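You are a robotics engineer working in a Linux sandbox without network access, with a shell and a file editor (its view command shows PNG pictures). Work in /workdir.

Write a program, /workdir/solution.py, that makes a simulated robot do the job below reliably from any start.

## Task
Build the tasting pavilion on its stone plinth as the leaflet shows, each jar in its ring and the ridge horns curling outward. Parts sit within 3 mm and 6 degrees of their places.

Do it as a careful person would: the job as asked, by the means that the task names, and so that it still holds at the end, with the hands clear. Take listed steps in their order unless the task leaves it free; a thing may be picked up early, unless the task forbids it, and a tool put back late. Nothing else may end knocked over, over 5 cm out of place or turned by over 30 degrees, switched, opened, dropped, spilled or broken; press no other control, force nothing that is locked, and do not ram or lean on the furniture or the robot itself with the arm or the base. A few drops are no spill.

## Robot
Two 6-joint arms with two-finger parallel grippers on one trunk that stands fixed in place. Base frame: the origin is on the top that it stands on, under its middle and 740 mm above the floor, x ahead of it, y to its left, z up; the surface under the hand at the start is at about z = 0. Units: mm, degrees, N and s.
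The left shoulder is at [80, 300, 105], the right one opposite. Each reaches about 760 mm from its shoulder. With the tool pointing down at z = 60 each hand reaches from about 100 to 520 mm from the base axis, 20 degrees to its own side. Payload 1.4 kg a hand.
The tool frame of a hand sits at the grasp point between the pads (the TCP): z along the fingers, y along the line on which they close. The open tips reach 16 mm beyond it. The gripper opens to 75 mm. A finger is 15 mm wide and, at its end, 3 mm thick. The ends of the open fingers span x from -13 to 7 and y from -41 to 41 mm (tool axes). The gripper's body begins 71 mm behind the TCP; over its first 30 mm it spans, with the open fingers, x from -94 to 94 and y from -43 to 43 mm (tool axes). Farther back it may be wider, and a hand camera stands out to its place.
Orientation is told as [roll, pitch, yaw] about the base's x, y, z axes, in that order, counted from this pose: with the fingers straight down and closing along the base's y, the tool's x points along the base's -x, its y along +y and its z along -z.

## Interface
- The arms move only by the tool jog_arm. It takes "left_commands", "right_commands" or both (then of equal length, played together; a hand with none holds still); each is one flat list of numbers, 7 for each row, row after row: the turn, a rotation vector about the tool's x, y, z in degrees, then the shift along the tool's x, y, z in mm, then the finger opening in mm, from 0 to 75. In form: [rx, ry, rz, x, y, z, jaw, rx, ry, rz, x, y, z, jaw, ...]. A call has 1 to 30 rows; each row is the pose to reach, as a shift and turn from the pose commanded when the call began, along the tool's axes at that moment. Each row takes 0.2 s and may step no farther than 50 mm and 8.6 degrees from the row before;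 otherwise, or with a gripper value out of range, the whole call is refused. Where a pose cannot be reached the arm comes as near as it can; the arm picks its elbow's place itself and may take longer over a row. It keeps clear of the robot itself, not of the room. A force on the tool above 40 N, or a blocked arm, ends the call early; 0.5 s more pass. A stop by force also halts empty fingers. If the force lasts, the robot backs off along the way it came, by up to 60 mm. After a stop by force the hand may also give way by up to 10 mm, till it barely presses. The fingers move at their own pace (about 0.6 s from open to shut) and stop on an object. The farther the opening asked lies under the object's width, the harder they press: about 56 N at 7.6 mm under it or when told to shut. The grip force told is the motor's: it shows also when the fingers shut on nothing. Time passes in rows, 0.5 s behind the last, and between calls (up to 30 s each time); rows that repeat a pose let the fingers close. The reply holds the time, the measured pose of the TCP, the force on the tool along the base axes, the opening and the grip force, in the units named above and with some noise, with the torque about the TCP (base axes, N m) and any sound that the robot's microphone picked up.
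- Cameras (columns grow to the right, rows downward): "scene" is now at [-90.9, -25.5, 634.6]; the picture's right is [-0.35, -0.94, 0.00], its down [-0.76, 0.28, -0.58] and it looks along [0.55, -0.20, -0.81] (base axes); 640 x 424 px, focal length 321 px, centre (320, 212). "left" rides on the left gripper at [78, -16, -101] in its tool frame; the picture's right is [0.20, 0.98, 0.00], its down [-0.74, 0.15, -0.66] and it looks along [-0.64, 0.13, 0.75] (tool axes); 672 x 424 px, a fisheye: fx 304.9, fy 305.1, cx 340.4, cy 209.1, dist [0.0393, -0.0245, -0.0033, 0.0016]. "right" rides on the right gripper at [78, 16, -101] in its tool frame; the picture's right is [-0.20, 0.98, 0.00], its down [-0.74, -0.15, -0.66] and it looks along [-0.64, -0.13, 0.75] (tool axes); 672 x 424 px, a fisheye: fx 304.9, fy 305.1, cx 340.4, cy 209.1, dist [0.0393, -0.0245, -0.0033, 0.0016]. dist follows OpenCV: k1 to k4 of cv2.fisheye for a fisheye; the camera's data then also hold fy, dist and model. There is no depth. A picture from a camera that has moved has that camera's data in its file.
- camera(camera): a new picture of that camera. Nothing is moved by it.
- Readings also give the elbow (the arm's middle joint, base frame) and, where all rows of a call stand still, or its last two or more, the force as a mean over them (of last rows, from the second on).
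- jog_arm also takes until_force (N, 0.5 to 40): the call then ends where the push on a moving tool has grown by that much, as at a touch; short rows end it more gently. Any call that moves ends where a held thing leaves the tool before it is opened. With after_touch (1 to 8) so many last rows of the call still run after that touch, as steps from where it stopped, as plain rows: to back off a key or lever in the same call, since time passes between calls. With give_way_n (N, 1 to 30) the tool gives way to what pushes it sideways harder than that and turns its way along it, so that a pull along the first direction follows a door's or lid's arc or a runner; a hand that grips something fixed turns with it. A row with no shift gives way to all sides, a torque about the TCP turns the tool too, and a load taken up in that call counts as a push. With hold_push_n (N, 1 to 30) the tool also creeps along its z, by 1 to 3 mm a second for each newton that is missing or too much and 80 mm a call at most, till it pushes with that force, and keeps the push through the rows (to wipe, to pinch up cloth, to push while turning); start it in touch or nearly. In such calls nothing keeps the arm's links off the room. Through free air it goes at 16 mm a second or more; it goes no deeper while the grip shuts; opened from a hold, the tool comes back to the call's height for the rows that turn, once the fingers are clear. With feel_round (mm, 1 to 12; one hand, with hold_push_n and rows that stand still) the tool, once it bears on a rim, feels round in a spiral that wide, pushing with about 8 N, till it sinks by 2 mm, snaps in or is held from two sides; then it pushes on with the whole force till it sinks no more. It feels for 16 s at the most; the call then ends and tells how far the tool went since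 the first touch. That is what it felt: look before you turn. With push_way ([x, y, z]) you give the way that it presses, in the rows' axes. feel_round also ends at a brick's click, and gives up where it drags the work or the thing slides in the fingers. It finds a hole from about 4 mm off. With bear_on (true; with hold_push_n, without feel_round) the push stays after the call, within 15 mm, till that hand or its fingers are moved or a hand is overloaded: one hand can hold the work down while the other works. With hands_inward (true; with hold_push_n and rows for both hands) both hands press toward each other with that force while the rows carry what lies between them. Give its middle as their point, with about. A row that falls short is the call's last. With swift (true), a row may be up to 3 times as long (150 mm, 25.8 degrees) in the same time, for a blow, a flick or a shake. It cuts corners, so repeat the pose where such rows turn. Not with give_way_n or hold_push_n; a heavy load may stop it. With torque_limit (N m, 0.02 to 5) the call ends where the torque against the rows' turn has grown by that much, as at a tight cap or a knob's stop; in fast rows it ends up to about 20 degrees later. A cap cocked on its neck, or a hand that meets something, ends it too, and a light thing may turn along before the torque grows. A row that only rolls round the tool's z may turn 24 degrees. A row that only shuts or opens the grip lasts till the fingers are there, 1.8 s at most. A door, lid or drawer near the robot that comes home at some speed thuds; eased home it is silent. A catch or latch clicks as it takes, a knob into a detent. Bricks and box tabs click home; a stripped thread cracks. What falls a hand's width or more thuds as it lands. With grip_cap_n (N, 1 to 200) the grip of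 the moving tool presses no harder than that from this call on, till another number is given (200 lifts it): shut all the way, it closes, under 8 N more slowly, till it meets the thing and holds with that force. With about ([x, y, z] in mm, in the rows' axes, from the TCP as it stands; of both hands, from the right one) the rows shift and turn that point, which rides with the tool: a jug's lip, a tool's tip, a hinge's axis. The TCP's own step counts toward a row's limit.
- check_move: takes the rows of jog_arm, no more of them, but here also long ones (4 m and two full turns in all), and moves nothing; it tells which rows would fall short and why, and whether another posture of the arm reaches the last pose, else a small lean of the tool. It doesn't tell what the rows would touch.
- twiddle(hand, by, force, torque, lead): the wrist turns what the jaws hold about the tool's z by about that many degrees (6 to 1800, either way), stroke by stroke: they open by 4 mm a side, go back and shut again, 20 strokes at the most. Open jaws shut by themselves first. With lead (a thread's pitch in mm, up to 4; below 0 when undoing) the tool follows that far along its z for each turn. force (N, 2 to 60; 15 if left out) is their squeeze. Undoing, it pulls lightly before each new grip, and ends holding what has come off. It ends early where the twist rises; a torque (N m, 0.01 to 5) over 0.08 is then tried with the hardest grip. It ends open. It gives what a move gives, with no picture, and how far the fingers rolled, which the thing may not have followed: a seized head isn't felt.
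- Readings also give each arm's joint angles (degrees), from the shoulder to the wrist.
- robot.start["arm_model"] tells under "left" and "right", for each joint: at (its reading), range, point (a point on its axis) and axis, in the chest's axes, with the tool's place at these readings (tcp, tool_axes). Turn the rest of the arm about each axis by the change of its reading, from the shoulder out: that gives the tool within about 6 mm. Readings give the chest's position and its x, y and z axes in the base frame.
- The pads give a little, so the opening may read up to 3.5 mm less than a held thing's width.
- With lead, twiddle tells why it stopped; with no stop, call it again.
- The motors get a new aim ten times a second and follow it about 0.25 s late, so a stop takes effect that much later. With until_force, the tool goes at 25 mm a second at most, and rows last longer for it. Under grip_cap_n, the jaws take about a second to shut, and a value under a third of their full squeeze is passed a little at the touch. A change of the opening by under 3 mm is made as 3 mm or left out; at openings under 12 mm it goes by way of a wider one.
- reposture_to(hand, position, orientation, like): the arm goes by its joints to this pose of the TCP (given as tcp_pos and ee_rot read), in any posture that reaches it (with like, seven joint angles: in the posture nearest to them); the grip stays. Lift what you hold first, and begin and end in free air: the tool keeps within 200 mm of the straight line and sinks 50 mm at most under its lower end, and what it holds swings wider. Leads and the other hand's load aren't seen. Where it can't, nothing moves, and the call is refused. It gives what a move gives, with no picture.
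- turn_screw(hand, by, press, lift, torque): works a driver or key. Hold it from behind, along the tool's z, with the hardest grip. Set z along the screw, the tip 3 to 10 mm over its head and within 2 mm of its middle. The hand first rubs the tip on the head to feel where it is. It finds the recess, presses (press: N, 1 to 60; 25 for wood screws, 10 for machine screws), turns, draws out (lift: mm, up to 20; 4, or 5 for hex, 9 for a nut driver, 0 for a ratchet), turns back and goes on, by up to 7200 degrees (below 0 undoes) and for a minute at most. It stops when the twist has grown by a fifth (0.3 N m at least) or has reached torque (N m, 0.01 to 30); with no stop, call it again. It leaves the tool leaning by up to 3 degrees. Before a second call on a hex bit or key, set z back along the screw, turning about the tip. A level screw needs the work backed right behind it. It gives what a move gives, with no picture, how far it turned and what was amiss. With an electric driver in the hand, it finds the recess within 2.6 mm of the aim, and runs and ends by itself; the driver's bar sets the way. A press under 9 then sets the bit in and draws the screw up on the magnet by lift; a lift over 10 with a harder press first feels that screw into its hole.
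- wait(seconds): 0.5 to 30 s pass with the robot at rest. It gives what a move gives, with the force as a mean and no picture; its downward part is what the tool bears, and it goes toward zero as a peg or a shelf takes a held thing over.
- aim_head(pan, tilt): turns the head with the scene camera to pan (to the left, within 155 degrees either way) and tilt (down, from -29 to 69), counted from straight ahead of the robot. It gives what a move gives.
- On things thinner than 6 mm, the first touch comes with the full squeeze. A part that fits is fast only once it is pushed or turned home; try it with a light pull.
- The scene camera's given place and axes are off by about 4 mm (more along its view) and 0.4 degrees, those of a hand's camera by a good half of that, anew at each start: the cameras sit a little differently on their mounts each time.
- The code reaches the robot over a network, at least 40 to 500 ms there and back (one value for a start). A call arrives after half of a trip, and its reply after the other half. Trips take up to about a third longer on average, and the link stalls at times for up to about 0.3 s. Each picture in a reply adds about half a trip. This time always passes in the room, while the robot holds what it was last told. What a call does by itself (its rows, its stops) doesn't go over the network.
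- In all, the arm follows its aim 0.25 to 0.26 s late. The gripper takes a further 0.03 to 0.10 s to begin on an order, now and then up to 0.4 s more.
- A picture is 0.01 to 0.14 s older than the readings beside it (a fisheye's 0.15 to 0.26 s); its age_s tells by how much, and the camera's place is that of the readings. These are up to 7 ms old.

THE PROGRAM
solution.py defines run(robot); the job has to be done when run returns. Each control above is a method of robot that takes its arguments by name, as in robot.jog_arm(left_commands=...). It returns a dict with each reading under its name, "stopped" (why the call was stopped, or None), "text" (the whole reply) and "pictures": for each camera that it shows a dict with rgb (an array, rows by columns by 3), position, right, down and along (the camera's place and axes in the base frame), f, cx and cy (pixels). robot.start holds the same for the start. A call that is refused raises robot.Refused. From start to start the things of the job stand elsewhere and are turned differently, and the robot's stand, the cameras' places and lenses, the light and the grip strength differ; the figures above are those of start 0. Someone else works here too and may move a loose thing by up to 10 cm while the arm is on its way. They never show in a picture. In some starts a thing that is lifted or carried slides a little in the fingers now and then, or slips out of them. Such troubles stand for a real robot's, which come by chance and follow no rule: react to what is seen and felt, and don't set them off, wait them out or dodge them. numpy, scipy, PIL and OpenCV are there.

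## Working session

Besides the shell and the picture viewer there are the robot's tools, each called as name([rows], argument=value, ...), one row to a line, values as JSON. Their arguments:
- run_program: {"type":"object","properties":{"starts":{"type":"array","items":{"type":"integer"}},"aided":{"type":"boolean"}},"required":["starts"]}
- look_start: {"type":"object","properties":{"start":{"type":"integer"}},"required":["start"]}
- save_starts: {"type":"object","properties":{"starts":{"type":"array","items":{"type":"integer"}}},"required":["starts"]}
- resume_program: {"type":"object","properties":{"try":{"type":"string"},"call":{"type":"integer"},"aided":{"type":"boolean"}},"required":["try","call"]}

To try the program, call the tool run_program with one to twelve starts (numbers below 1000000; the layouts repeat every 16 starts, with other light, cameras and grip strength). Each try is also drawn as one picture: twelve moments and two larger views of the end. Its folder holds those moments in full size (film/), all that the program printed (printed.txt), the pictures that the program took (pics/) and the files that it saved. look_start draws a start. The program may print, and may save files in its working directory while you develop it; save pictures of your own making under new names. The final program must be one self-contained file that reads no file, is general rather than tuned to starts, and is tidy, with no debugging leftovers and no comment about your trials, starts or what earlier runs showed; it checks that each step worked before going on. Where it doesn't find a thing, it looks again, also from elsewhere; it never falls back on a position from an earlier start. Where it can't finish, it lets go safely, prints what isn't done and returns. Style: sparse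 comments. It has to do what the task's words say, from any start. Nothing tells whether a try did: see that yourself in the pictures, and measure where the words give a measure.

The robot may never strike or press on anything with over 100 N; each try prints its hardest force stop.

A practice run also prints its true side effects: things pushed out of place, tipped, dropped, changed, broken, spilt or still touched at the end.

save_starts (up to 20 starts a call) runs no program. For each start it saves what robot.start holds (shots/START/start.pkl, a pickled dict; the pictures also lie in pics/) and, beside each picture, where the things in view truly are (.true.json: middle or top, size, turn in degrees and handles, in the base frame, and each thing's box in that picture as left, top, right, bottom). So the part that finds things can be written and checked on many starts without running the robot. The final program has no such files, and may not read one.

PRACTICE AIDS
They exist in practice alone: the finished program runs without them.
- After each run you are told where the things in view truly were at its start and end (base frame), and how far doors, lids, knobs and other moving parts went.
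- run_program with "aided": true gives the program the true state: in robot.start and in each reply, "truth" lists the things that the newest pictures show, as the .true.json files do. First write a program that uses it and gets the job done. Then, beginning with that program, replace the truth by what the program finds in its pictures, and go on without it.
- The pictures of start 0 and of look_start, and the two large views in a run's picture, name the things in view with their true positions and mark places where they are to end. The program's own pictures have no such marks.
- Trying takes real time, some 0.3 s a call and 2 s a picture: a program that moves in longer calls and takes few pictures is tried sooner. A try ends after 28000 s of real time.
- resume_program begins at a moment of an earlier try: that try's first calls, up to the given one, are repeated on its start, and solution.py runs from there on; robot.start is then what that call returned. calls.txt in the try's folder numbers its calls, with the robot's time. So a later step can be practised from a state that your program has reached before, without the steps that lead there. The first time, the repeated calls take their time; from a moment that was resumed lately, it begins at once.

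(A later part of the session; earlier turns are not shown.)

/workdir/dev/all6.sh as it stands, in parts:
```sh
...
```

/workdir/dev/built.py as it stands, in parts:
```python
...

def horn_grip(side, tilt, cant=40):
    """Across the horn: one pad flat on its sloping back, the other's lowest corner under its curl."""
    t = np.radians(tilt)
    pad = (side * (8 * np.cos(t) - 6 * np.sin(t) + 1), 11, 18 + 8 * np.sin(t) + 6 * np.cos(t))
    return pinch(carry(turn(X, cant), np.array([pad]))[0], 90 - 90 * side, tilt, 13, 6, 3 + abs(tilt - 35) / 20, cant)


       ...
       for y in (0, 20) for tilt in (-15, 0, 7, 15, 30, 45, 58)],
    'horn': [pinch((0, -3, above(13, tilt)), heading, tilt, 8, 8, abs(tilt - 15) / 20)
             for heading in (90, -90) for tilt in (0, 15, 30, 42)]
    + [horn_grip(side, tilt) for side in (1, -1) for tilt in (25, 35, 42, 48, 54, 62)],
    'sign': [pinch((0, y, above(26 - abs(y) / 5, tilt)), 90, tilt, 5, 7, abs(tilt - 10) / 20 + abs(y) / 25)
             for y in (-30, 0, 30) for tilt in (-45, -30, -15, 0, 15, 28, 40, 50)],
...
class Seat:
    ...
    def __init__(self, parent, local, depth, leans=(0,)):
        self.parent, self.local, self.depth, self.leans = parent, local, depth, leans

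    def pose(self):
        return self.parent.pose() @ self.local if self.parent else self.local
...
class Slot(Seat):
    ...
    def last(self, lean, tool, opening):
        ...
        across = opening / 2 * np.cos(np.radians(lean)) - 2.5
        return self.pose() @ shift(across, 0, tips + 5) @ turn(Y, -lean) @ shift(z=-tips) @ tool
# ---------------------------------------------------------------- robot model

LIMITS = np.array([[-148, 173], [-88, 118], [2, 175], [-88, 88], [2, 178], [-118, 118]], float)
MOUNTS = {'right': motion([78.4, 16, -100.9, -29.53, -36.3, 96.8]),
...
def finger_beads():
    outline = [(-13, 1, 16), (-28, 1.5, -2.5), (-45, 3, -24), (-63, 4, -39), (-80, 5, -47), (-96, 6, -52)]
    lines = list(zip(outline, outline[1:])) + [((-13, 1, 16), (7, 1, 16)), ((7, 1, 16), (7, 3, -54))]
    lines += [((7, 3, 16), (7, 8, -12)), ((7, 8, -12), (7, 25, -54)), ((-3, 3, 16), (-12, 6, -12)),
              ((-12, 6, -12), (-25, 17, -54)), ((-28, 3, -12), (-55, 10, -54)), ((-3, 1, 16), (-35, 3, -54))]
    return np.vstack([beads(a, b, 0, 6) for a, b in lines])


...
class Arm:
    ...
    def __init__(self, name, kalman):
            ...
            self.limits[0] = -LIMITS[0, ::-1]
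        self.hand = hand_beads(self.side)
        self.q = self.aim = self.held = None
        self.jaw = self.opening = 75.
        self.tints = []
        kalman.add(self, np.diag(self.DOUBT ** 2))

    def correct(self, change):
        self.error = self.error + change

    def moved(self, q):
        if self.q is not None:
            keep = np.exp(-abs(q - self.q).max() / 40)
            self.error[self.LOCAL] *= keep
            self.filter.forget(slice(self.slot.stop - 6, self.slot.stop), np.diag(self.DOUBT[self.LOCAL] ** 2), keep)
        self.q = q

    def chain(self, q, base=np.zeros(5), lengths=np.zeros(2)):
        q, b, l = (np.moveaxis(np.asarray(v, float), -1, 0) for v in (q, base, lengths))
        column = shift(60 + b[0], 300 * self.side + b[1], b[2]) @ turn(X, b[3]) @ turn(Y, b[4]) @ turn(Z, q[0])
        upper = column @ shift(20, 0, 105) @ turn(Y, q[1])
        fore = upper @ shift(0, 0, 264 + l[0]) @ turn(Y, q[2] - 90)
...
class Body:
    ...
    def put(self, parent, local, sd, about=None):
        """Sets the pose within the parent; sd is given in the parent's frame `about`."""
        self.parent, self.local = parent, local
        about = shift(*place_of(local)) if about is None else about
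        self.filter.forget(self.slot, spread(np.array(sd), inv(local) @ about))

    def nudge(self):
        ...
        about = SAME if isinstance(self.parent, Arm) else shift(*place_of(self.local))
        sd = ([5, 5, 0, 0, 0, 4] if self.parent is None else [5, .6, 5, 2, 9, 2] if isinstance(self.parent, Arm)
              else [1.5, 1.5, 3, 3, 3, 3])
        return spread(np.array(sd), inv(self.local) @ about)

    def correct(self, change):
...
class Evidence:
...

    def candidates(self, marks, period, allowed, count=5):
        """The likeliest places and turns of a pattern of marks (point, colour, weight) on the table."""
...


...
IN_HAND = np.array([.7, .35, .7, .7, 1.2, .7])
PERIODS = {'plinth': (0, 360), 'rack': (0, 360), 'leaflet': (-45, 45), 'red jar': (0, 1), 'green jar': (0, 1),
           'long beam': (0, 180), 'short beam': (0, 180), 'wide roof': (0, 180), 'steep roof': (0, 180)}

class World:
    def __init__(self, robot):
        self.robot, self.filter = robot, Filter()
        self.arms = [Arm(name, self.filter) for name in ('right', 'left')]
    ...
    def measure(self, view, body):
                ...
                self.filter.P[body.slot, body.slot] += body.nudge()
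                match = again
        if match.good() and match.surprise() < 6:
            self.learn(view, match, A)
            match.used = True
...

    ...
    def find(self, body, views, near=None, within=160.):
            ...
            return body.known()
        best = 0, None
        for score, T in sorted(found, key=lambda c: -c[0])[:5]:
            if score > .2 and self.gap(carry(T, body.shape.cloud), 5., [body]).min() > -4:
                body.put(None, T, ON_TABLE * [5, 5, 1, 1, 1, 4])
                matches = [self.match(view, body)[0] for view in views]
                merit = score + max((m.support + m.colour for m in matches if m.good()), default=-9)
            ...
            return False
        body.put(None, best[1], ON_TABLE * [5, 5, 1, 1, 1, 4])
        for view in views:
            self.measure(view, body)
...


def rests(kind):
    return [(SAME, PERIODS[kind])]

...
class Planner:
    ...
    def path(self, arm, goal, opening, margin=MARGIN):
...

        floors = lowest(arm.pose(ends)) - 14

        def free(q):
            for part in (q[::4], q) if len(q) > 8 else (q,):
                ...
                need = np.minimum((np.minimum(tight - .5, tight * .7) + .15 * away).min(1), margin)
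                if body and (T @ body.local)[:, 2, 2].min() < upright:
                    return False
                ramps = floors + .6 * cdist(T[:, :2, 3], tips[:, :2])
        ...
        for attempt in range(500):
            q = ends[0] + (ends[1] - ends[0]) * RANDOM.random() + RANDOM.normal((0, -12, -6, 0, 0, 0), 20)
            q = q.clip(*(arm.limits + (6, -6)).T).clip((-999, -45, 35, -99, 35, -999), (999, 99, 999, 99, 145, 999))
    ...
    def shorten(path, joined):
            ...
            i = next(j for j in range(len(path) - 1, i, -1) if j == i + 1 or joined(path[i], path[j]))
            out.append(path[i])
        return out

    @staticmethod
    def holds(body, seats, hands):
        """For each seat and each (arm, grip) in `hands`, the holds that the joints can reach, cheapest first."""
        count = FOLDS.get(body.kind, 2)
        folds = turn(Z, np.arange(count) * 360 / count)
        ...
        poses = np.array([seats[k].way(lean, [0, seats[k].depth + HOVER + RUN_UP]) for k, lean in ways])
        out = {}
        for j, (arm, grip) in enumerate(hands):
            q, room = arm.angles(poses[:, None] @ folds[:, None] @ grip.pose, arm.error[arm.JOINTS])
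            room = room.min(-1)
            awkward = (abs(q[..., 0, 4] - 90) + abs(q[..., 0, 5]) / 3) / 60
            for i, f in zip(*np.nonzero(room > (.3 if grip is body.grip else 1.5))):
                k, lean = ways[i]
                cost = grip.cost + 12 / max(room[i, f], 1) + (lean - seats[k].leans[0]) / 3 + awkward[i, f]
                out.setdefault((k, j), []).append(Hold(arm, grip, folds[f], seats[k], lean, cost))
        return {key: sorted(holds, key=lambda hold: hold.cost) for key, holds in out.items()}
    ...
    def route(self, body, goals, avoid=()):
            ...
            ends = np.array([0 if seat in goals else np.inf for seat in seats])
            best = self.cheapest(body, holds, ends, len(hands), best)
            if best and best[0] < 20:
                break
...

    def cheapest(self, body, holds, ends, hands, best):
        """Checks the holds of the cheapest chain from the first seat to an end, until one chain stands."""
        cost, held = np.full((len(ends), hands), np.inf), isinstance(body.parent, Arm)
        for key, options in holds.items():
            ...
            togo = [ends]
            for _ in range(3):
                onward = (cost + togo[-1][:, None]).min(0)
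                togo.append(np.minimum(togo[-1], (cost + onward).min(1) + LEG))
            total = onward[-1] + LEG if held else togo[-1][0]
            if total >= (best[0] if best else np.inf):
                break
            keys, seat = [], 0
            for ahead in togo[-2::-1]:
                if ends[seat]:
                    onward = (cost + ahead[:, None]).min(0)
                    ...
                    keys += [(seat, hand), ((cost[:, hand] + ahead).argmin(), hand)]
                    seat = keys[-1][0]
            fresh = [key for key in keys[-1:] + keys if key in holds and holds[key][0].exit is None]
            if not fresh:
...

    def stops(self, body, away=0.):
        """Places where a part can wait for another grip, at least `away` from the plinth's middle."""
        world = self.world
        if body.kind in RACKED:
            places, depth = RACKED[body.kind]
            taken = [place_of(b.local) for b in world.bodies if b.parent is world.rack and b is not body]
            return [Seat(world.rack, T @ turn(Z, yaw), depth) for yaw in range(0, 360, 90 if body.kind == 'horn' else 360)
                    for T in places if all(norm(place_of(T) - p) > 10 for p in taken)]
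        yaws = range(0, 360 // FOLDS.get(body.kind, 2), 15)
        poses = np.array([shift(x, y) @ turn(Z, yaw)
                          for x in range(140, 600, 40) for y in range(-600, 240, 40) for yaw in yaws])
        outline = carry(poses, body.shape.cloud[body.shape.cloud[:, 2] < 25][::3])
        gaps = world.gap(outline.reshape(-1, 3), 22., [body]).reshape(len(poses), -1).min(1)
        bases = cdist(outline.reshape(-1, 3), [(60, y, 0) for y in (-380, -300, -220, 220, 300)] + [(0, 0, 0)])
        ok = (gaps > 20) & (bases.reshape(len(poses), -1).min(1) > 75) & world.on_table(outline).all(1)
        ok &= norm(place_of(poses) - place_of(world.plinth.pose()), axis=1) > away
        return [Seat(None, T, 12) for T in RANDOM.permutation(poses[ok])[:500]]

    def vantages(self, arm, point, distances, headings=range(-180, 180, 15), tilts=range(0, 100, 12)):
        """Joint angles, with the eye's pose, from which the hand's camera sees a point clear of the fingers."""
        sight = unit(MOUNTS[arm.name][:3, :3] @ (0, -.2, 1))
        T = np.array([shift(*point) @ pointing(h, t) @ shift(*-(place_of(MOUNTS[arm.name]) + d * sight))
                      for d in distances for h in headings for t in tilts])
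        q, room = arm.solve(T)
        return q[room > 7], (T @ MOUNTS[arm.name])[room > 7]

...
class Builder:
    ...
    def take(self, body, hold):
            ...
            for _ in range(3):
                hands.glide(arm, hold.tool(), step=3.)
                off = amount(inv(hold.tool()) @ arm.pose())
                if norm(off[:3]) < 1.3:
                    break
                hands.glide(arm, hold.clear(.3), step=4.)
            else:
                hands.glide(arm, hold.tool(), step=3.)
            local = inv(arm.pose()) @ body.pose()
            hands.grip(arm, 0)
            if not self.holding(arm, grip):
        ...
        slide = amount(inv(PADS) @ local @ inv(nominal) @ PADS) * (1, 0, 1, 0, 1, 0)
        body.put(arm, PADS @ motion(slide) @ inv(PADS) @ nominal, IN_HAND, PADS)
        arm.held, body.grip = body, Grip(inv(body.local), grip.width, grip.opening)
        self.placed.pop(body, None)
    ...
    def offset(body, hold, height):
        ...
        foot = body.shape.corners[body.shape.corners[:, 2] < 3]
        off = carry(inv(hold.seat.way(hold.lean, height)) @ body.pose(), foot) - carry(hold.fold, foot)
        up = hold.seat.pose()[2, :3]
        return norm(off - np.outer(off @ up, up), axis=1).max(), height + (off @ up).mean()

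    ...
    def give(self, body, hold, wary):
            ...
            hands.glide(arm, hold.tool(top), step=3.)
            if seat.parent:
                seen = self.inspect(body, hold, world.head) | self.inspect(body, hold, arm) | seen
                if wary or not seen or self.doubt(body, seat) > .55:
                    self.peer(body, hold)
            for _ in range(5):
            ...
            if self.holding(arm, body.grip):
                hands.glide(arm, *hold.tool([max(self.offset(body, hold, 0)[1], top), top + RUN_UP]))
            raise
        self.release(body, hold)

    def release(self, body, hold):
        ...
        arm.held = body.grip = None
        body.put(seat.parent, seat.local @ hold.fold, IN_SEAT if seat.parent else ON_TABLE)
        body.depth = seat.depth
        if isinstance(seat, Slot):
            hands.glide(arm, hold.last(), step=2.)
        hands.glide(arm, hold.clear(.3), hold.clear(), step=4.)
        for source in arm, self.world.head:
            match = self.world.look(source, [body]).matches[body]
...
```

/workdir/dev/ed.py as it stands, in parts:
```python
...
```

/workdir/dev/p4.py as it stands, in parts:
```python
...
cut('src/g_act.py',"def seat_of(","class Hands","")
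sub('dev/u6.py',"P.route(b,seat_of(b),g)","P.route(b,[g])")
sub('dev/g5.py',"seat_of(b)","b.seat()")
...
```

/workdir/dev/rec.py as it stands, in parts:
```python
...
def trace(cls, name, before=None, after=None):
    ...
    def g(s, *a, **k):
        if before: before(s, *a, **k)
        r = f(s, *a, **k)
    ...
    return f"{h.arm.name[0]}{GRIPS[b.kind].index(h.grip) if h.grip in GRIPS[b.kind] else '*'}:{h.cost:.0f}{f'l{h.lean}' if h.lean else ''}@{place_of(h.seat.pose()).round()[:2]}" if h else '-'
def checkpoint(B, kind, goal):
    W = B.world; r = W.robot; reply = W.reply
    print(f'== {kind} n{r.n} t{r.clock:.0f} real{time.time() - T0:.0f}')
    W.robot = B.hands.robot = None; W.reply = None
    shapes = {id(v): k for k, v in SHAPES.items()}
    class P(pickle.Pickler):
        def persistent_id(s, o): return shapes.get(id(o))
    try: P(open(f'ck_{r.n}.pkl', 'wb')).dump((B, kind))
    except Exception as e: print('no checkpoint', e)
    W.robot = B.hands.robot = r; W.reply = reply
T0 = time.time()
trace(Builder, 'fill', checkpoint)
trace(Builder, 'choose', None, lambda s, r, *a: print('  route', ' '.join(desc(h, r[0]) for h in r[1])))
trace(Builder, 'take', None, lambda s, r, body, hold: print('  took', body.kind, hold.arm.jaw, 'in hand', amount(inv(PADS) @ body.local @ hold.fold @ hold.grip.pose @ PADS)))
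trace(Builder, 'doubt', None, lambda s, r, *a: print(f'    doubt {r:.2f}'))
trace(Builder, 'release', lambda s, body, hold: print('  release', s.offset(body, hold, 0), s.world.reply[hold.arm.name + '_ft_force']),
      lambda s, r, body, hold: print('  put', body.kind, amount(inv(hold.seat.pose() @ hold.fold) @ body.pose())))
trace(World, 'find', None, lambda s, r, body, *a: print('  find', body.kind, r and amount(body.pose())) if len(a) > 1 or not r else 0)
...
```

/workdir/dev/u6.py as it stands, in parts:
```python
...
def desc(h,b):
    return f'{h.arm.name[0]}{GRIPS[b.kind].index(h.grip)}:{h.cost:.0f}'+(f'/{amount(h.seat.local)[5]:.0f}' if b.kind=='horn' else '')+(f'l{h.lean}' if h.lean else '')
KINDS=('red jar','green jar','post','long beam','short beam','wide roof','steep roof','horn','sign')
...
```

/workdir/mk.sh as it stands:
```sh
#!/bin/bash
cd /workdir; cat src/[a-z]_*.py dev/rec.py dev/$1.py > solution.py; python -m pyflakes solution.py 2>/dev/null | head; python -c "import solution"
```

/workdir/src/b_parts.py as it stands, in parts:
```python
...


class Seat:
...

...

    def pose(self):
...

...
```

```bash
cd /workdir/dev && cat > g8.py <<'E'
from g5 import *
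import built
T=(54,62,70,76,82,90,100,110)
built.GRIPS['horn'][:]=[horn_grip(s,t) for s in (1,-1) for t in T]
seen=set()
for s in range(16):
    W,P=upto(s,'horn');H=W.all('horn');G=goals(W,'horn');key=tuple(place_of(W.plinth.pose()))
    if key in seen:continue
    seen.add(key);print('layout',s,key[:2])
    hands=[(a,g) for a in W.arms for g in GRIPS['horn']];b=H[0]
    for k,seat in enumerate(G):
        H[1].put(G[1-k].parent,G[1-k].local,IN_SEAT)
        o=[]
        for hs in P.holds(b,[seat],hands).values():
            for h in hs:
                if h.lean:continue
                w=why(P,b,h).split(' ');i=GRIPS['horn'].index(h.grip)
                o.append(f"{h.arm.name[0]}{'+-'[i//len(T)]}{T[i%len(T)]}:{w[1][4:].split('@')[0]}"+('' if h.cost<99 else '!'+w[2].split('@')[0]))
        print('  goal',k,' '.join(o))
E
python g8.py
```

```text
layout 0 (np.float64(307.0), np.float64(-300.0))
  goal 0 r+54:16 r+62:16 r+70:18 r+76:21 r+82:24 r+90:18 r+100:13 r+110:10
  goal 1 r-54:16 r-62:16 r-70:18 r-76:21 r-82:24 r-90:18 r-100:13 r-110:10!-16.9(hand-wideroof)
layout 1 (np.float64(307.0), np.float64(-250.0))
  goal 0 r+54:26 r+62:29 r+70:24 r+76:20 r+82:16 r+90:12 r+100:10 r+110:11
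  goal 1 r-54:10 r-62:8 r-70:7 r-76:8 r-82:11 r-90:16 r-100:19 r-110:11!-16.9(hand-wideroof) l-54:6 l-62:15 l-70:10 l-76:3
layout 2 (np.float64(307.0), np.float64(-200.0))
  goal 0 r+54:34 r+62:27 r+70:21 r+76:18 r+82:16 r+90:15 r+100:17 r+110:8 l+110:6!-16.9(hand-wideroof)
  goal 1 r-54:2 r-62:4 r-70:2!4.4(handF-steeproof) r-82:3!4.7(handF-steeproof) r-90:7 r-100:15 r-110:12!-16.9(hand-wideroof) l-54:32 l-62:21 l-70:12 l-76:5
layout 3 (np.float64(257.0), np.float64(-300.0))
  goal 0 r+54:4 r+62:6 r+70:3 r+76:2!4.6(handF-steeproof) r+82:3!4.7(handF-steeproof) r+90:7!-5.6(fore-mast)
  goal 1 r-54:4 r-62:6 r-70:3 r-76:2!4.6(handF-steeproof) r-82:3!4.7(handF-steeproof) r-90:7!4.8(handF-steeproof)
layout 9 (np.float64(257.0), np.float64(-200.0))
  goal 0 r+54:17 r+62:10 r+70:4 r+76:2!4.6(handF-steeproof) r+90:2!4.8(handF-steeproof) l+110:2!-16.9(hand-wideroof)
  goal 1 r-110:8!-16.9(hand-wideroof) l-54:26 l-62:16 l-70:6
layout 10 (np.float64(307.0), np.float64(-150.0))
  goal 0 r+54:34 r+62:29 r+70:25 r+76:24 r+82:24 r+90:21 r+100:8 r+110:2!2.4(hand-wideroof) l+110:7!-16.9(hand-wideroof)
  goal 1 r-62:2 r-100:9 r-110:16!-16.9(hand-wideroof) l-54:34 l-62:24 l-70:13 l-76:6
layout 11 (np.float64(257.0), np.float64(-250.0))
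  goal 0 r+54:18 r+62:17 r+70:10 r+76:5
  goal 1 r-100:3!3.3(hand-wideroof) r-110:8!-16.9(hand-wideroof) l-54:12 l-62:15 l-70:5
```

```bash
cd /workdir/dev && python - <<'E'
from ed import *
# grips and seats
sub('b',"""def horn_grip(side, tilt, cant=40):
    \"\"\"Across the horn: one pad flat on its sloping back, the other's lowest corner under its curl.\"\"\"
    t = np.radians(tilt)
    pad = (side * (8 * np.cos(t) - 6 * np.sin(t) + 1), 11, 18 + 8 * np.sin(t) + 6 * np.cos(t))
    return pinch(carry(turn(X, cant), np.array([pad]))[0], 90 - 90 * side, tilt, 13, 6, 3 + abs(tilt - 35) / 20, cant)
""","""def horn_grip(side, tilt, depth=1., low=18., cant=40):
    \"\"\"Across the horn: one pad flat on its sloping back, the other's lowest corner under its curl.\"\"\"
    t = np.radians(tilt)
    pad = (side * (8 * np.cos(t) - 6 * np.sin(t) + depth), 11, low + 8 * np.sin(t) + 6 * np.cos(t))
    return pinch(carry(turn(X, cant), np.array([pad]))[0], 90 - 90 * side, tilt, 13, 6, 3 + abs(tilt - 35) / 20, cant)
""")
sub('b',"""    'horn': [pinch((0, -3, above(13, tilt)), heading, tilt, 8, 8, abs(tilt - 15) / 20)
             for heading in (90, -90) for tilt in (0, 15, 30, 42)]
    + [horn_grip(side, tilt) for side in (1, -1) for tilt in (25, 35, 42, 48, 54, 62)],
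""","""    'horn': [pinch((0, -3, above(13, tilt)), heading, tilt, 8, 6, abs(tilt - 15) / 20)
             for heading in (90, -90) for tilt in (0, 15, 30, 42)]
    + [horn_grip(side, tilt) for side in (1, -1) for tilt in (25, 35, 42, 48, 54, 62)]
    + [horn_grip(side, tilt, 2 - 14 * np.cos(np.radians(tilt)), 15) for side in (1, -1) for tilt in (62, 68, 76, 90)],
""")
sub('b',"""        self.parent, self.local, self.depth, self.leans = parent, local, depth, leans
""","""        self.parent, self.local, self.depth, self.leans = parent, local, depth, leans
        self.rest, self.cost = self, 0.
""")
open(name('b'),'a').write('''class Tipple(Seat):
    """A part held by its faces is let go on an edge, leaning so far that it lies down on one of them."""

    def __init__(self, rest, edge):
        super().__init__(None, rest.local, 12, (45,))
        self.rest, self.cost = rest, 4.
        self.hinge = self.local @ shift(*edge)
        self.away = unit((place_of(self.local @ shift(*SHAPES['horn'].middle * (1, 0, 1))) - place_of(self.hinge)) * (1, 1, 0))

    def way(self, lean, heights):
        raised = shift(*place_of(self.hinge)) @ motion([0, 0, 0, *np.cross(self.away, (0, 0, lean))])
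        return shift(z=np.asarray(heights) + 1.5) @ raised @ shift(*-place_of(self.hinge)) @ self.local

    def last(self, lean, tool, opening):
        return shift(*22 * self.away) @ self.way(lean, 0.) @ tool


''')
s=open(name('b')).read()
s=s.replace("@ shift(z=-tips) @ tool\n\n\nclass","@ shift(z=-tips) @ tool\n\n\nclass")
print(s[-1500:])
E
sed -n 1,94p ../src/a_geometry.py
```

```text
self, lean, tool, opening):
        """Where the open hand is before it draws back; `tool` is its pose on the part."""
        return self.pose() @ tool


class Slot(Seat):
    """The eave leaves no room for an upright hand: the part goes in leaning, then a finger sets it upright."""

    def way(self, lean, heights):
        return self.pose() @ shift(.9, 0, 10 - self.depth) @ turn(Y, -lean) @ shift(z=heights)

    def last(self, lean, tool, opening):
        tips = carry(tool, np.array([[-6, 0, 14], [6, 0, 14]]))[:, 2].min()
        lean = lean + 11
        across = opening / 2 * np.cos(np.radians(lean)) - 2.5
        return self.pose() @ shift(across, 0, tips + 5) @ turn(Y, -lean) @ shift(z=-tips) @ tool
class Tipple(Seat):
    """A part held by its faces is let go on an edge, leaning so far that it lies down on one of them."""

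    def __init__(self, rest, edge):
        super().__init__(None, rest.local, 12, (45,))
        self.rest, self.cost = rest, 4.
        self.hinge = self.local @ shift(*edge)
        self.away = unit((place_of(self.local @ shift(*SHAPES['horn'].middle * (1, 0, 1))) - place_of(self.hinge)) * (1, 1, 0))

    def way(self, lean, heights):
        raised = shift(*place_of(self.hinge)) @ motion([0, 0, 0, *np.cross(self.away, (0, 0, lean))])
        return shift(z=np.asarray(heights) + 1.5) @ raised @ shift(*-place_of(self.hinge)) @ self.local

    def last(self, lean, tool, opening):
        return shift(*22 * self.away) @ self.way(lean, 0.) @ tool



"""Builds the tasting pavilion.

Models of the parts are fitted to the pictures; a Kalman filter learns the errors of the arms and
cameras from the same fits. Grips and paths are planned against those models.
Units: mm and degrees. Poses are 4x4 matrices, small motions are (shift, rotation vector).
"""
import itertools

import cv2
import numpy as np
from scipy.linalg import block_diag
from scipy.spatial import ConvexHull
from scipy.spatial.distance import cdist
from scipy.spatial.transform import Rotation

X, Y, Z = 0, 1, 2
SAME = np.eye(4)
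DOWN = np.diag([-1., 1., -1., 1.])
norm = np.linalg.norm
RANDOM = np.random.default_rng(0)


class Trouble(Exception):
    """A step did not work and may be tried again."""


class Missing(Trouble):
    """A part is not where it was believed to be."""


class Jammed(Trouble):
    """A part did not go into its seat."""


class Lost(Trouble):
    """There is no way to go on."""


# ---------------------------------------------------------------- geometry

def shift(x=0., y=0., z=0.):
    p = np.stack(np.broadcast_arrays(x, y, z), -1)
    T = np.tile(SAME, p.shape[:-1] + (1, 1))
    T[..., :3, 3] = p
    return T


def turn(axis, angle):
    a = np.radians(np.asarray(angle, float))
    T = np.tile(SAME, a.shape + (1, 1))
    i, j = (axis + 1) % 3, (axis + 2) % 3
    T[..., i, i] = T[..., j, j] = np.cos(a)
    T[..., j, i] = np.sin(a)
    T[..., i, j] = -T[..., j, i]
    return T


def inv(T):
    out = np.array(T)
    out[..., :3, :3] = np.swapaxes(T[..., :3, :3], -1, -2)
    out[..., :3, 3:] = -out[..., :3, :3] @ T[..., :3, 3:]
    return out


def carry(T, points):
    return points @ np.swapaxes(T[..., :3, :3], -1, -2) + T[..., None, :3, 3]


def place_of(T):
    return T[..., :3, 3]


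def motion(d):
    d = np.asarray(d, float)
    T = shift(d[..., 0], d[..., 1], d[..., 2])
    T[..., :3, :3] = Rotation.from_rotvec(d[..., 3:], degrees=True).as_matrix()
    return T


def amount(T):
    return np.concatenate([place_of(T), Rotation.from_matrix(T[..., :3, :3]).as_rotvec(degrees=True)], -1)


def adjoint(T):
    R = T[:3, :3]
    return np.block([[R, np.radians(np.cross(place_of(T), R.T).T)], [np.zeros((3, 3)), R]])


def spread(sd, T=SAME):
    """Covariance of a small motion whose independent parts are given in the frame T."""
    A = adjoint(T) * sd
    return A @ A.T
```

```bash
cd /workdir/dev && python - <<'E'
from ed import *
cut('b','class Tipple(Seat):',None,'''

class Tipple(Seat):
    """A part that is held by its top and bottom is let go on an edge, leaning so far that it lies down."""

    def __init__(self, rest, hinge):
        super().__init__(None, rest.local, 12, (45,))
        self.rest, self.hinge, self.cost = rest, hinge, 4.

    def way(self, lean, heights):
        return self.hinge @ shift(z=np.add(heights, 1.5)) @ turn(Y, -lean) @ inv(self.hinge) @ self.local

    def last(self, lean, tool, opening):
        return self.hinge @ shift(22) @ inv(self.hinge) @ self.way(lean, 0.) @ tool


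''')
sub('b',"""TIPPING = {'red jar': 35, 'green jar': 35, 'wide roof': 30}
""","""TIPPING = {'red jar': 35, 'green jar': 35, 'wide roof': 30}
FLAT = turn(Y, 90)
LYING = {'horn': [FLAT, turn(X, 180) @ FLAT, turn(X, 69), turn(X, -90)], 'post': [FLAT], 'sign': [FLAT],
         'red jar': [FLAT], 'green jar': [FLAT], 'long beam': [FLAT], 'short beam': [FLAT]}


def rests(kind):
    \"\"\"The ways in which a thing can lie on the table, each with the range of turns that look different.\"\"\"
    shape, out = SHAPES[kind], []
    if kind not in RACKED:
        out.append((SAME, {'leaflet': (-45, 45), 'plinth': (0, 360), 'rack': (0, 360)}.get(kind, (0, 360 // FOLDS.get(kind, 2)))))
    for T in LYING.get(kind, ()):
        middle, floor = carry(T, shape.middle[None])[0], carry(T, shape.corners)[:, 2].min()
        out.append((shift(-middle[0], -middle[1], -floor) @ T, (0, 180 if 'beam' in kind else 360)))
    return out
""")
cut('e','def rests(kind):',None,'')
s=open(name('e')).read().rstrip('\n')+'\n\n\n';open(name('e'),'w').write(s)
cut('e','PERIODS = {','\n\nclass World','')
# planner
cut('f','    def stops(self, body, away=0.):','    def vantages','''    def stops(self, body, away=0.):
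        """Places where a part can wait for another grip, at least `away` from the plinth's middle."""
        world, out = self.world, []
        if body.kind in RACKED:
            places, depth = RACKED[body.kind]
            taken = [place_of(b.local) for b in world.bodies if b.parent is world.rack and b is not body]
            out += [Seat(world.rack, T @ turn(Z, yaw), depth) for yaw in range(0, 360, 90 if body.kind == 'horn' else 360)
                    for T in places if all(norm(place_of(T) - p) > 10 for p in taken)]
        for rest, period in rests(body.kind)[:2 if body.kind == 'horn' else 1]:
            spots = np.array([shift(x, y) @ turn(Z, yaw)
                              for x in range(140, 600, 40) for y in range(-600, 240, 40) for yaw in range(*period, 15)])
            cloud = carry(rest, body.shape.cloud)
            outline = carry(spots, cloud[cloud[:, 2] < 25][::3])
            gaps = world.gap(outline.reshape(-1, 3), 42., [body]).reshape(len(spots), -1).min(1)
            bases = cdist(outline.reshape(-1, 3), [(60, y, 0) for y in (-380, -300, -220, 220, 300)] + [(0, 0, 0)])
            ok = gaps > (40 if body.kind == 'horn' else 20)
            ok &= (bases.reshape(len(spots), -1).min(1) > 75) & world.on_table(outline).all(1)
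            ok &= norm(place_of(spots) - place_of(world.plinth.pose()), axis=1) > away
            for spot in RANDOM.permutation(spots[ok])[:500]:
                out.append(Seat(None, spot @ rest, 12))
                if body.kind == 'horn' or 'beam' in body.kind and abs(body.pose()[2, 2]) < .8:
                    out.append(Tipple(out[-1], spot @ shift(cloud[:, 0].min())))
        return out

''')
sub('f',"""                cost = grip.cost + 12 / max(room[i, f], 1) + (lean - seats[k].leans[0]) / 3 + awkward[i, f]
""","""                cost = grip.cost + seats[k].cost + 12 / max(room[i, f], 1) + (lean - seats[k].leans[0]) / 3 + awkward[i, f]
""")
sub('f',"""            room = room.min(-1)
""","""            room = room.min(-1)
            room[tipples[:, None] & (abs((poses[:, :1] @ folds @ grip.pose)[..., 2, 1]) < .6)] = -1
            room[carry(poses[:, :1] @ folds @ grip.pose, arm.hull)[..., 2].min(-1) < 0] = -1
""")
sub('f',"""        out = {}
        for j, (arm, grip)""","""        tipples, out = np.array([isinstance(seats[k], Tipple) for k, _ in ways]), {}
        for j, (arm, grip)""")
sub('c',"""        self.hand = hand_beads(self.side)
""","""        self.hand = hand_beads(self.side)
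        self.hull = np.array([(x, y, z) for x, z in ((-95, -70), (-12, 15)) for y in (-2, 2)] + [(100, 0, -105)])
""")
sub('f',"""            best = self.cheapest(body, holds, ends, len(hands), best)
""","""            best = self.cheapest(body, holds, ends, [seats.index(seat.rest) for seat in seats], len(hands), best)
""")
sub('f',"""    def cheapest(self, body, holds, ends, hands, best):
        \"\"\"Checks the holds of the cheapest chain from the first seat to an end, until one chain stands.\"\"\"
""","""    def cheapest(self, body, holds, ends, after, hands, best):
        \"\"\"Checks the holds of the cheapest chain from the first seat to an end, until one chain stands.

        A part that is let go at seat k is taken up again at seat after[k].
        \"\"\"
""")
sub('f',"""(cost + onward).min(1) + LEG))""","""(cost + onward).min(1)[after] + LEG))""")
sub('f',"""                    seat = keys[-1][0]
""","""                    seat = after[keys[-1][0]]
""")
# path
sub('f',"""        floors = lowest(arm.pose(ends)) - 14
""","""        floors = lowest(arm.pose(ends)) - 14
        room = min(arm.angles(arm.chain(ends)[5])[1].min(), 3) - .5
""")
sub('f',"""                if body and (T @ body.local)[:, 2, 2].min() < upright:
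""","""                if arm.angles(arm.chain(part)[5])[1].min() < room or body and (T @ body.local)[:, 2, 2].min() < upright:
""")
sub('f',"""RANDOM.normal((0, -12, -6, 0, 0, 0), 20)""","""RANDOM.normal((0, -10, -6, 0, 0, 0), min(8 + attempt / 6, 22))""")
sub('f',"""            out.append(path[i])
        return out
""","""            out.append(path[i])
        for i, share in itertools.product(range(1, len(out) - 1), (.4, .2)):
            q = out[i] + share * ((out[i - 1] + out[i + 1]) / 2 - out[i])
            if joined(out[i - 1], q) and joined(q, out[i + 1]):
                out[i] = q
        return out
""")
# robot
sub('c',"""    def moved(self, q):
        if self.q is not None:
            keep = np.exp(-abs(q - self.q).max() / 40)
            self.error[self.LOCAL] *= keep
            self.filter.forget(slice(self.slot.stop - 6, self.slot.stop), np.diag(self.DOUBT[self.LOCAL] ** 2), keep)
        self.q = q
""","""    def moved(self, q):
        if self.q is not None:
            self.unsettle(np.exp(-abs(q - self.q).max() / 40))
        self.q = q

    def unsettle(self, keep=0., strain=1.):
        \"\"\"Forgets the part of the error that belongs to one posture or to a push on the hand.\"\"\"
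        self.error[self.LOCAL] *= keep
        doubt = np.diag((strain * self.DOUBT[self.LOCAL]) ** 2)
        self.filter.forget(slice(self.slot.stop - 6, self.slot.stop), doubt, keep)
""")
sub('c',"""        self.parent, self.local = parent, local
        about""","""        self.parent, self.local, self.looks = parent, local, 0
        about""")
sub('c',"""        sd = ([5, 5, 0, 0, 0, 4] if self.parent is None else [5, .6, 5, 2, 9, 2] if isinstance(self.parent, Arm)
              else [1.5, 1.5, 3, 3, 3, 3])
        return spread(np.array(sd), inv(self.local) @ about)
""","""        sd = [5, 5, 0, 0, 0, max(4, 250 / self.shape.radius)] if self.parent is None else [1.5, 1.5, 3, 3, 3, 3]
        if isinstance(self.parent, Arm):
            sd = [5, 1.5, 5, 8, 9, 3] if self.kind == 'horn' else [5, .3, 5, .5, 9, .5]
        return spread(np.array(sd), inv(self.local) @ about)
""")
sub('e',"""                match = again
        if match.good() and match.surprise() < 6:
""","""                match, body.looks = again, 0
        if match.good() and match.surprise() < 6:
            if body.parent is view.source:
                body.looks += 1
                match.information /= body.looks ** 2
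""")
sub('e',"""        best = 0, None
        for score, T in sorted(found, key=lambda c: -c[0])[:5]:
            if score > .2 and self.gap(carry(T, body.shape.cloud), 5., [body]).min() > -4:
                body.put(None, T, ON_TABLE * [5, 5, 1, 1, 1, 4])
""","""        best, vague = (0, None), ON_TABLE * [4, 4, 1, 1, 1, max(4, 250 / body.shape.radius)]
        for score, T in found:
            if score > max(.2, .6 * max(s for s, _ in found)) and self.gap(carry(T, body.shape.cloud), 5., [body]).min() > -4:
                body.put(None, T, vague)
""")
sub('e',"""        body.put(None, best[1], ON_TABLE * [5, 5, 1, 1, 1, 4])
""","""        body.put(None, best[1], vague)
""")
sub('d',"allowed, count=5)","allowed, count=4)")
# builder
sub('h',"""            for _ in range(3):
                hands.glide(arm, hold.tool(), step=3.)
                off = amount(inv(hold.tool()) @ arm.pose())
                if norm(off[:3]) < 1.3:
                    break
                hands.glide(arm, hold.clear(.3), step=4.)
            else:
                hands.glide(arm, hold.tool(), step=3.)
""","""            hands.glide(arm, hold.tool(), step=3.)
            for _ in range(3):
                if norm(place_of(hold.tool()) - place_of(arm.pose())) > (.8 if body.kind == 'horn' else 1.5):
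                    hands.glide(arm, hold.clear(.3), hold.tool(), step=3.)
""")
sub('h',"""        body.put(arm, PADS @ motion(slide) @ inv(PADS) @ nominal, IN_HAND, PADS)
""","""        sd = IN_HAND * ((1.5, 3, 1.5, 6, 2, 2) if body.kind == 'horn' and grip.width > 10 else 1)
        body.put(arm, PADS @ motion(slide) @ inv(PADS) @ nominal, sd, PADS)
""")
sub('h',"""        off = carry(inv(hold.seat.way(hold.lean, height)) @ body.pose(), foot) - carry(hold.fold, foot)
        up = hold.seat.pose()[2, :3]
""","""        wanted, higher = hold.seat.way(hold.lean, [height, height + 1])
        off = carry(inv(wanted) @ body.pose(), foot) - carry(hold.fold, foot)
        up = unit(place_of(inv(wanted) @ higher))
""")
sub('h',"""            if seat.parent:
                self.inspect(body, hold, arm)
""","""            if seat.parent:
                arm.unsettle(1e-9, 4.)
                self.inspect(body, hold, arm)
""")
sub('h',"arm.unsettle(1e-9, 4.)","arm.unsettle(.97, 16.)")
sub('h',"""                hands.glide(arm, *hold.tool([max(self.offset(body, hold, 0)[1], top), top + RUN_UP]))
            raise
""","""                hands.glide(arm, *hold.tool([max(self.offset(body, hold, 0)[1], top), top + RUN_UP]))
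            arm.unsettle()
            raise
""")
sub('h',"""        body.put(seat.parent, seat.local @ hold.fold, IN_SEAT if seat.parent else ON_TABLE)
        body.depth = seat.depth
        if isinstance(seat, Slot):
            hands.glide(arm, hold.last(), step=2.)
        hands.glide(arm, hold.clear(.3), hold.clear(), step=4.)
""","""        sd = IN_SEAT if seat.parent else ON_TABLE * ((6, 6, 1, 1, 1, 20) if isinstance(seat, Tipple) else 1)
        body.put(seat.parent, seat.local @ hold.fold, sd)
        body.depth = seat.depth
        if isinstance(seat, (Slot, Tipple)):
            hands.glide(arm, hold.last(), step=2.)
        hands.glide(arm, hold.clear(.3), hold.clear(), step=4.)
        arm.unsettle()
""")
cut('dev/rec.py','def checkpoint(','T0 = time',"""def checkpoint(B, kind, goal):
    W = B.world; r = W.robot; reply = W.reply
    print(f'== {kind} n{r.n} t{r.clock:.0f} real{time.time() - T0:.0f}')
    W.robot = B.hands.robot = None; W.reply = None
    shapes = {id(v): ('s', k) for k, v in SHAPES.items()}
    shapes.update({id(v): ('c', k) for k, v in globals().items() if isinstance(v, type) and v.__module__ == __name__})
    class P(pickle.Pickler):
        def persistent_id(s, o): return shapes.get(id(o))
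    try:
        with open(f'ck_{r.n}.pkl', 'wb') as f: P(f).dump((B, kind))
    except Exception as e: print('no checkpoint', e)
    W.robot = B.hands.robot = r; W.reply = reply
def unpickle(data):
    class U(pickle.Unpickler):
        def persistent_load(s, p): return SHAPES[p[1]] if p[0] == 's' else globals()[p[1]]
    return U(io.BytesIO(data)).load()
""")
sub('dev/rec.py',"print('  release', s.offset(body, hold, 0),","print('  release', np.array(s.offset(body, hold, 0)),")
sub('dev/rec.py',"""if before: before(s, *a, **k)""","""if before: before(s, *a, **k)""")
sub('dev/u6.py',"""(f'/{amount(h.seat.local)[5]:.0f}' if b.kind=='horn' else '')""","""((f'/{amount(h.seat.local)[5]:.0f}' if h.seat.parent else '@'+','.join(f'{v:.0f}' for v in h.seat.local[:2,3])) if b.kind=='horn' else '')""")
E
tail -c 700 ../src/b_parts.py | head -8; bash all6.sh horn
```

```text
cross = opening / 2 * np.cos(np.radians(lean)) - 2.5
        return self.pose() @ shift(across, 0, tips + 5) @ turn(Y, -lean) @ shift(z=-tips) @ tool


class Tipple(Seat):
    """A part that is held by its top and bottom is let go on an edge, leaning so far that it lies down."""

    def __init__(self, rest, hinge):
0 1 horn: r12:7/0 r12:5/0; horn: r1:0/0 r1:1/-90 r16:4/-90 r16:6/180
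1 9 horn: FAIL; horn: l5:-0/0 l5:1/90 l1:1/90 l1:1/180 l16:6/180 l16:7/180l6
2 7 horn: FAIL; horn: l5:0/0 l5:1/90 l15:5/90 l15:4/180
3 2 horn: FAIL; horn: FAIL
4 1 horn: r11:7/0 r11:5/0; horn: r1:0/0 r1:1/-90 r17:5/-90 r17:8/180l3
5 1 horn: r1:0/0 r1:1/90 r8:4/90 r8:7/0l3; horn: r1:0/0 r1:1/90 l15:5/90 l15:4/180
6 7 horn: FAIL; horn: l5:-0/0 l5:1/90 l15:4/90 l15:4/180
7 1 horn: r11:5/0 r11:5/0; horn: r1:0/0 r1:1/-90 r17:5/-90 r17:5/180
8 9 horn: FAIL; horn: l4:1/0 l4:3/180 l15:4/180 l15:4/180
9 2 horn: FAIL; horn: r1:0/0 r1:1/90 l15:5/90 l15:4/180
10 1 horn: r12:5/0 r12:4/0; horn: l5:0/0 l5:0/90 l15:5/90 l15:4/180
11 9 horn: FAIL; horn: l5:0/0 l5:1/90 l15:5/90 l15:7/180l6
12 12 horn: FAIL; horn: l5:0/0 l5:1/90 l15:5/90 l15:4/180
13 1 horn: r11:6/0 r11:5/0; horn: r1:0/0 r1:1/-90 r16:4/-90 r16:6/180
14 2 horn: FAIL; horn: l5:0/0 l5:1/90 l15:5/90 l15:4/180
15 1 horn: r10:4/0 r10:4/0; horn: l5:1/0 l5:0/90 r5:1/90 r5:1/180 l15:4/180 l15:4/180
```

```bash
cd /workdir/dev && cat > g9.py <<'E'
from g5 import *
W,P=upto(2,'horn');H=W.all('horn');b=H[0]
hands=[(W.arms[0],g) for g in GRIPS['horn']]
R=rests('horn')[0][0]
for g in GRIPS['horn'][20:24]:
    T=R@g.pose;print(carry(T,np.array([[-13,0,16],[7,0,16],[-6.3,0,13.6],[6.1,0,14],[-28,0,-2.5],[-96,0,-52]]))[:,2])
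for xy in (300,-500),(420,-480):
  for yaw in range(0,360,60):
    spot=shift(*xy)@turn(Z,yaw);S=Seat(None,spot@R,12);Tp=Tipple(S,spot@shift(-16.4))
    for seat in S,Tp:
        print(xy,yaw,type(seat).__name__,'; '.join(why(P,b,h) for hs in P.holds(b,[seat],hands).values() for h in hs)[:200])
E
python g9.py; grep -rn "tip" ../dev/*.py -l | head
```

```text
[-2.11  7.28  3.15  8.62  7.18 18.96]
[-1.73  5.76  3.01  7.28  9.81 30.23]
[-1.15  3.69  2.8   5.41 13.17 44.75]
[ 0.   0.   2.4  2.  18.5 68. ]
(300, -500) 0 Seat r22:inf@284,-495 room10@4 -1.2(hand-table)@0; r23:inf@284,-495 room28@4 -0.0(hand-table)@0
(300, -500) 0 Tipple r7:inf@284,-495l45 room5@4 0.1(hand-plinth)@1
(300, -500) 60 Seat r22:inf@287,-512 room20@4 -1.2(hand-table)@0; r23:inf@287,-512 room29@4 -0.0(hand-table)@0
(300, -500) 60 Tipple r4:7@287,-512l45 room24@4 5.7(hand-table)@1; r5:6@287,-512l45 room23@0 5.7(hand-table)@0; r6:11@287,-512l45 room22@0 1.8(neck-wideroof)@0; r7:inf@287,-512l45 room21@1 -8.3(fore-wideroof)@0
(300, -500) 120 Seat r22:inf@304,-517 room14@2 -1.2(hand-table)@0; r23:inf@304,-517 room6@3 -0.0(hand-table)@0
(300, -500) 120 Tipple r0:7@304,-517l45 room11@0 5.7(hand-table)@0; r4:7@304,-517l45 room22@0 5.7(hand-table)@1; r5:6@304,-517l45 room13@0 5.7(hand-table)@1; r6:7@304,-517l45 room8@0 5.7(hand-table)@1; r7:8@304,-517l45 room
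(300, -500) 180 Seat 
(300, -500) 180 Tipple r0:7@316,-505l45 room29@0 5.7(hand-table)@0; r1:6@316,-505l45 room23@0 5.7(hand-table)@1; r2:7@316,-505l45 room11@0 5.7(hand-table)@1; r3:8@316,-505l45 room4@0 5.7(hand-table)@1
(300, -500) 240 Seat r22:inf@313,-488 room14@2 -1.2(hand-table)@0; r23:inf@313,-488 room7@0 -0.0(hand-table)@0
(300, -500) 240 Tipple r0:8@313,-488l45 room6@4 5.7(hand-table)@0; r1:6@313,-488l45 room24@1 5.7(hand-table)@1; r2:7@313,-488l45 room18@0 5.7(hand-table)@1; r3:8@313,-488l45 room14@0 5.7(hand-table)@0
(300, -500) 300 Seat r22:inf@296,-483 room19@4 -1.2(hand-table)@0; r23:inf@296,-483 room29@4 -0.0(hand-table)@0
(300, -500) 300 Tipple 
(420, -480) 0 Seat r23:inf@404,-475 room16@4 0.0(hand-table)@0
(420, -480) 0 Tipple 
(420, -480) 60 Seat r23:inf@407,-492 room19@4 -0.0(hand-table)@0
(420, -480) 60 Tipple r5:6@407,-492l45 room23@1 5.7(hand-table)@0; r6:inf@407,-492l45 room20@0 0.8(neck-wideroof)@3; r7:inf@407,-492l45 room20@0 -11.9(neck-wideroof)@0
(420, -480) 120 Seat r22:inf@424,-497 room24@0 -1.2(hand-table)@0; r23:inf@424,-497 room18@2 0.0(hand-table)@0
(420, -480) 120 Tipple r4:inf@424,-497l45 room35@0 -11.1(neck-wideroof)@0; r5:6@424,-497l45 room36@0 5.7(hand-table)@0; r6:6@424,-497l45 room26@0 5.7(hand-table)@0; r7:7@424,-497l45 room21@0 5.7(hand-table)@1
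(420, -480) 180 Seat 
(420, -480) 180 Tipple r0:7@436,-485l45 room40@0 5.7(hand-table)@1; r1:6@436,-485l45 room33@0 5.7(hand-table)@1; r2:6@436,-485l45 room26@0 5.7(hand-table)@0; r3:7@436,-485l45 room22@0 5.7(hand-table)@0; r4:9@436,-485l45 roo
(420, -480) 240 Seat 
(420, -480) 240 Tipple r0:8@433,-468l45 room8@4 5.7(hand-table)@1; r1:6@433,-468l45 room23@0 5.7(hand-table)@0; r2:7@433,-468l45 room22@0 5.7(hand-table)@1; r3:7@433,-468l45 room24@0 5.7(hand-table)@0
(420, -480) 300 Seat r22:inf@416,-463 room12@4 -1.2(hand-table)@0; r23:inf@416,-463 room20@4 0.0(hand-table)@0
(420, -480) 300 Tipple 
../dev/built.py
../dev/p2.py
../dev/p5.py
../dev/x1.py
```

```bash
cd /workdir/dev && python - <<'E'
from ed import *
sub('c',"""    outline = [(-13, 1, 16), (-28, 1.5, -2.5), (-45, 3, -24), (-63, 4, -39), (-80, 5, -47), (-96, 6, -52)]
    lines = list(zip(outline, outline[1:])) + [((-13, 1, 16), (7, 1, 16)), ((7, 1, 16), (7, 3, -54))]
    lines += [((7, 3, 16), (7, 8, -12)), ((7, 8, -12), (7, 25, -54)), ((-3, 3, 16), (-12, 6, -12)),
              ((-12, 6, -12), (-25, 17, -54)), ((-28, 3, -12), (-55, 10, -54)), ((-3, 1, 16), (-35, 3, -54))]
""","""    outline = [(7, 3, -54), (7, 1, 15), (-7, 1, 15), (-28, 1.5, -5), (-45, 3, -24), (-63, 4, -39), (-80, 5, -47), (-96, 6, -52)]
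    lines = list(zip(outline, outline[1:]))
    lines += [((7, 3, 15), (7, 8, -12)), ((7, 8, -12), (7, 25, -54)), ((-3, 3, 15), (-12, 6, -12)),
              ((-12, 6, -12), (-25, 17, -54)), ((-28, 3, -12), (-55, 10, -54)), ((-3, 1, 15), (-35, 3, -54))]
""")
sub('c',"(-95, -70), (-12, 15)","(-95, -70), (-7, 15)")
sub('b',"horn_grip(side, tilt, 2 - 14 * np.cos(np.radians(tilt)), 15) for side in (1, -1) for tilt in (62, 68, 76, 90)]","horn_grip(side, tilt, 1.2 - 13 * np.cos(np.radians(tilt))) for side in (1, -1) for tilt in (62, 68, 76, 90)]")
sub('b',"def horn_grip(side, tilt, depth=1., low=18., cant=40):","def horn_grip(side, tilt, depth=1., cant=40):")
sub('b',"11, low + 8","11, 18 + 8")
sub('b',"13, 6, 3 + abs(tilt - 35) / 20, cant)","13, 6, 3 + (1 - depth) / 2, cant)")
sub('h',"""            local = inv(arm.pose()) @ body.pose()
""","""            if carry(body.pose(), body.shape.corners)[:, 2].max() < 10:
                hands.glide(arm, shift(z=-2.8) @ hold.tool(), step=2.)
            local = inv(arm.pose()) @ body.pose()
""")
sub('h',"arm.unsettle(.97, 16.)","arm.strain()")
sub('c',"""    def unsettle(self, keep=0., strain=1.):
        \"\"\"Forgets the part of the error that belongs to one posture or to a push on the hand.\"\"\"
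        self.error[self.LOCAL] *= keep
        doubt = np.diag((strain * self.DOUBT[self.LOCAL]) ** 2)
        self.filter.forget(slice(self.slot.stop - 6, self.slot.stop), doubt, keep)
""","""    def unsettle(self, keep=0.):
        \"\"\"Forgets the part of the error that belongs to one posture or to a push on the hand.\"\"\"
        self.error[self.LOCAL] *= keep
        self.filter.forget(self.passing, np.diag(self.DOUBT[self.LOCAL] ** 2), keep)

    def strain(self):
        \"\"\"A wrist that is pushed gives way more than its motors tell.\"\"\"
        self.filter.P[self.passing, self.passing] += np.diag((4 * self.DOUBT[self.LOCAL]) ** 2)
""")
sub('c',"""        kalman.add(self, np.diag(self.DOUBT ** 2))

    def correct(self, change):
        self.error = self.error + change

    def moved""","""        kalman.add(self, np.diag(self.DOUBT ** 2))
        self.passing = slice(self.slot.stop - 6, self.slot.stop)

    def correct(self, change):
        self.error = self.error + change

    def moved""")
E
bash all6.sh horn
```

```text
0 1 horn: r12:6/0 r12:4/0; horn: r1:0/0 r1:1/-90 r16:4/-90 r16:6/180
1 2 horn: l6:1/0 l6:6@327,-12l45 r23:4@327,-12 r23:4/0; horn: l5:-0/0 l5:5@145,-216l45 r27:3@145,-216 r27:4/180
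2 2 horn: l6:1/0 l6:6@127,-12l45 r22:5@127,-12 r22:5/0; horn: l5:0/0 l5:1/90 l15:5/90 l15:4/180
3 3 horn: l6:1/0 l6:8@348,-95l45 r21:8@348,-95 r21:11/0; horn: l5:-0/0 l5:6@275,152l45 r24:7@275,152 r24:9/180
4 1 horn: r11:6/0 r11:4/0; horn: r1:0/0 r1:1/-90 r18:7/-90 r18:5/180
5 2 horn: r1:0/0 r1:1/90 r13:5/90 r13:4/0; horn: r1:0/0 r1:1/90 l15:5/90 l15:4/180
6 2 horn: l6:1/0 l6:6@125,-48l45 r23:4@125,-48 r23:4/0; horn: l5:-0/0 l5:1/90 l15:4/90 l15:4/180
7 1 horn: r11:5/0 r11:4/0; horn: r1:0/0 r1:1/-90 r17:4/-90 r17:4/180
8 2 horn: r1:0/0 r1:6@189,-385l45 r23:3@189,-385 r23:4/0; horn: l0:3/0 l0:1/180 l16:4/180 l16:4/180
9 2 horn: r1:0/0 r1:5@273,-468l45 r20:7@273,-468 r20:8/0; horn: r1:0/0 r1:1/90 l15:5/90 l15:4/180
10 1 horn: r12:4/0 r12:3/0; horn: l5:0/0 l5:0/90 l15:5/90 l15:4/180
11 3 horn: r0:2/0 r0:6@155,-432l45 r22:5@155,-432 r22:8/0 (2s); horn: l5:0/0 l5:1/90 l15:5/90 l15:7/180l6
12 2 horn: l5:0/0 l5:5@285,-8l45 r23:3@285,-8 r23:4/0; horn: l5:0/0 l5:1/90 l15:5/90 l15:4/180
13 1 horn: r11:5/0 r11:4/0; horn: r1:0/0 r1:1/-90 r16:4/-90 r16:6/180
14 3 horn: l5:0/0 l5:1/90 r5:1/90 r5:5@379,-617l45 r21:7@379,-617 r21:8/0 (2s); horn: l5:0/0 l5:1/90 l15:5/90 l15:4/180
15 1 horn: r10:4/0 r10:4/0; horn: l5:1/0 l5:0/90 r5:1/90 r5:1/180 l16:4/180 l16:4/180
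```

```bash
cd /workdir && cat > dev/resume.py <<'E'


def run(robot):
    import base64, zlib
    B, first = unpickle(zlib.decompress(base64.b85decode(CHECKPOINT)))
    B.world.robot = B.hands.robot = Tap(robot)
    B.world.robot.n = CALL
    for arm in B.world.arms:
        arm.hand, arm.hull = Arm(arm.name, Filter()).hand, Arm(arm.name, Filter()).hull
    try:
        for kind in STEPS[STEPS.index(first):]:
            for goal in goals(B.world, kind):
                if not any(b.kind == kind and B.sits(b, goal) for b in B.placed):
                    B.fill(kind, goal)
        for arm in B.world.arms:
            B.hands.park(arm)
        B.world.look(B.world.head)
        print('DONE', B.world.robot.n, B.world.robot.clock, time.time() - T0)
    except Exception:
        print(traceback.format_exc())
    dump()
E
cat > rs.sh <<'E'
#!/bin/bash
# rs.sh RUNDIR CALL
cd /workdir; ./mk.sh resume; python - <<P >> solution.py
import base64,zlib
print('CALL = $2\nCHECKPOINT = %r' % base64.b85encode(zlib.compress(open('runs/$1/ck_$2.pkl','rb').read())).decode())
P
ls -la solution.py
E
chmod +x rs.sh; ./mk.sh full
```

```text
(no output)
```

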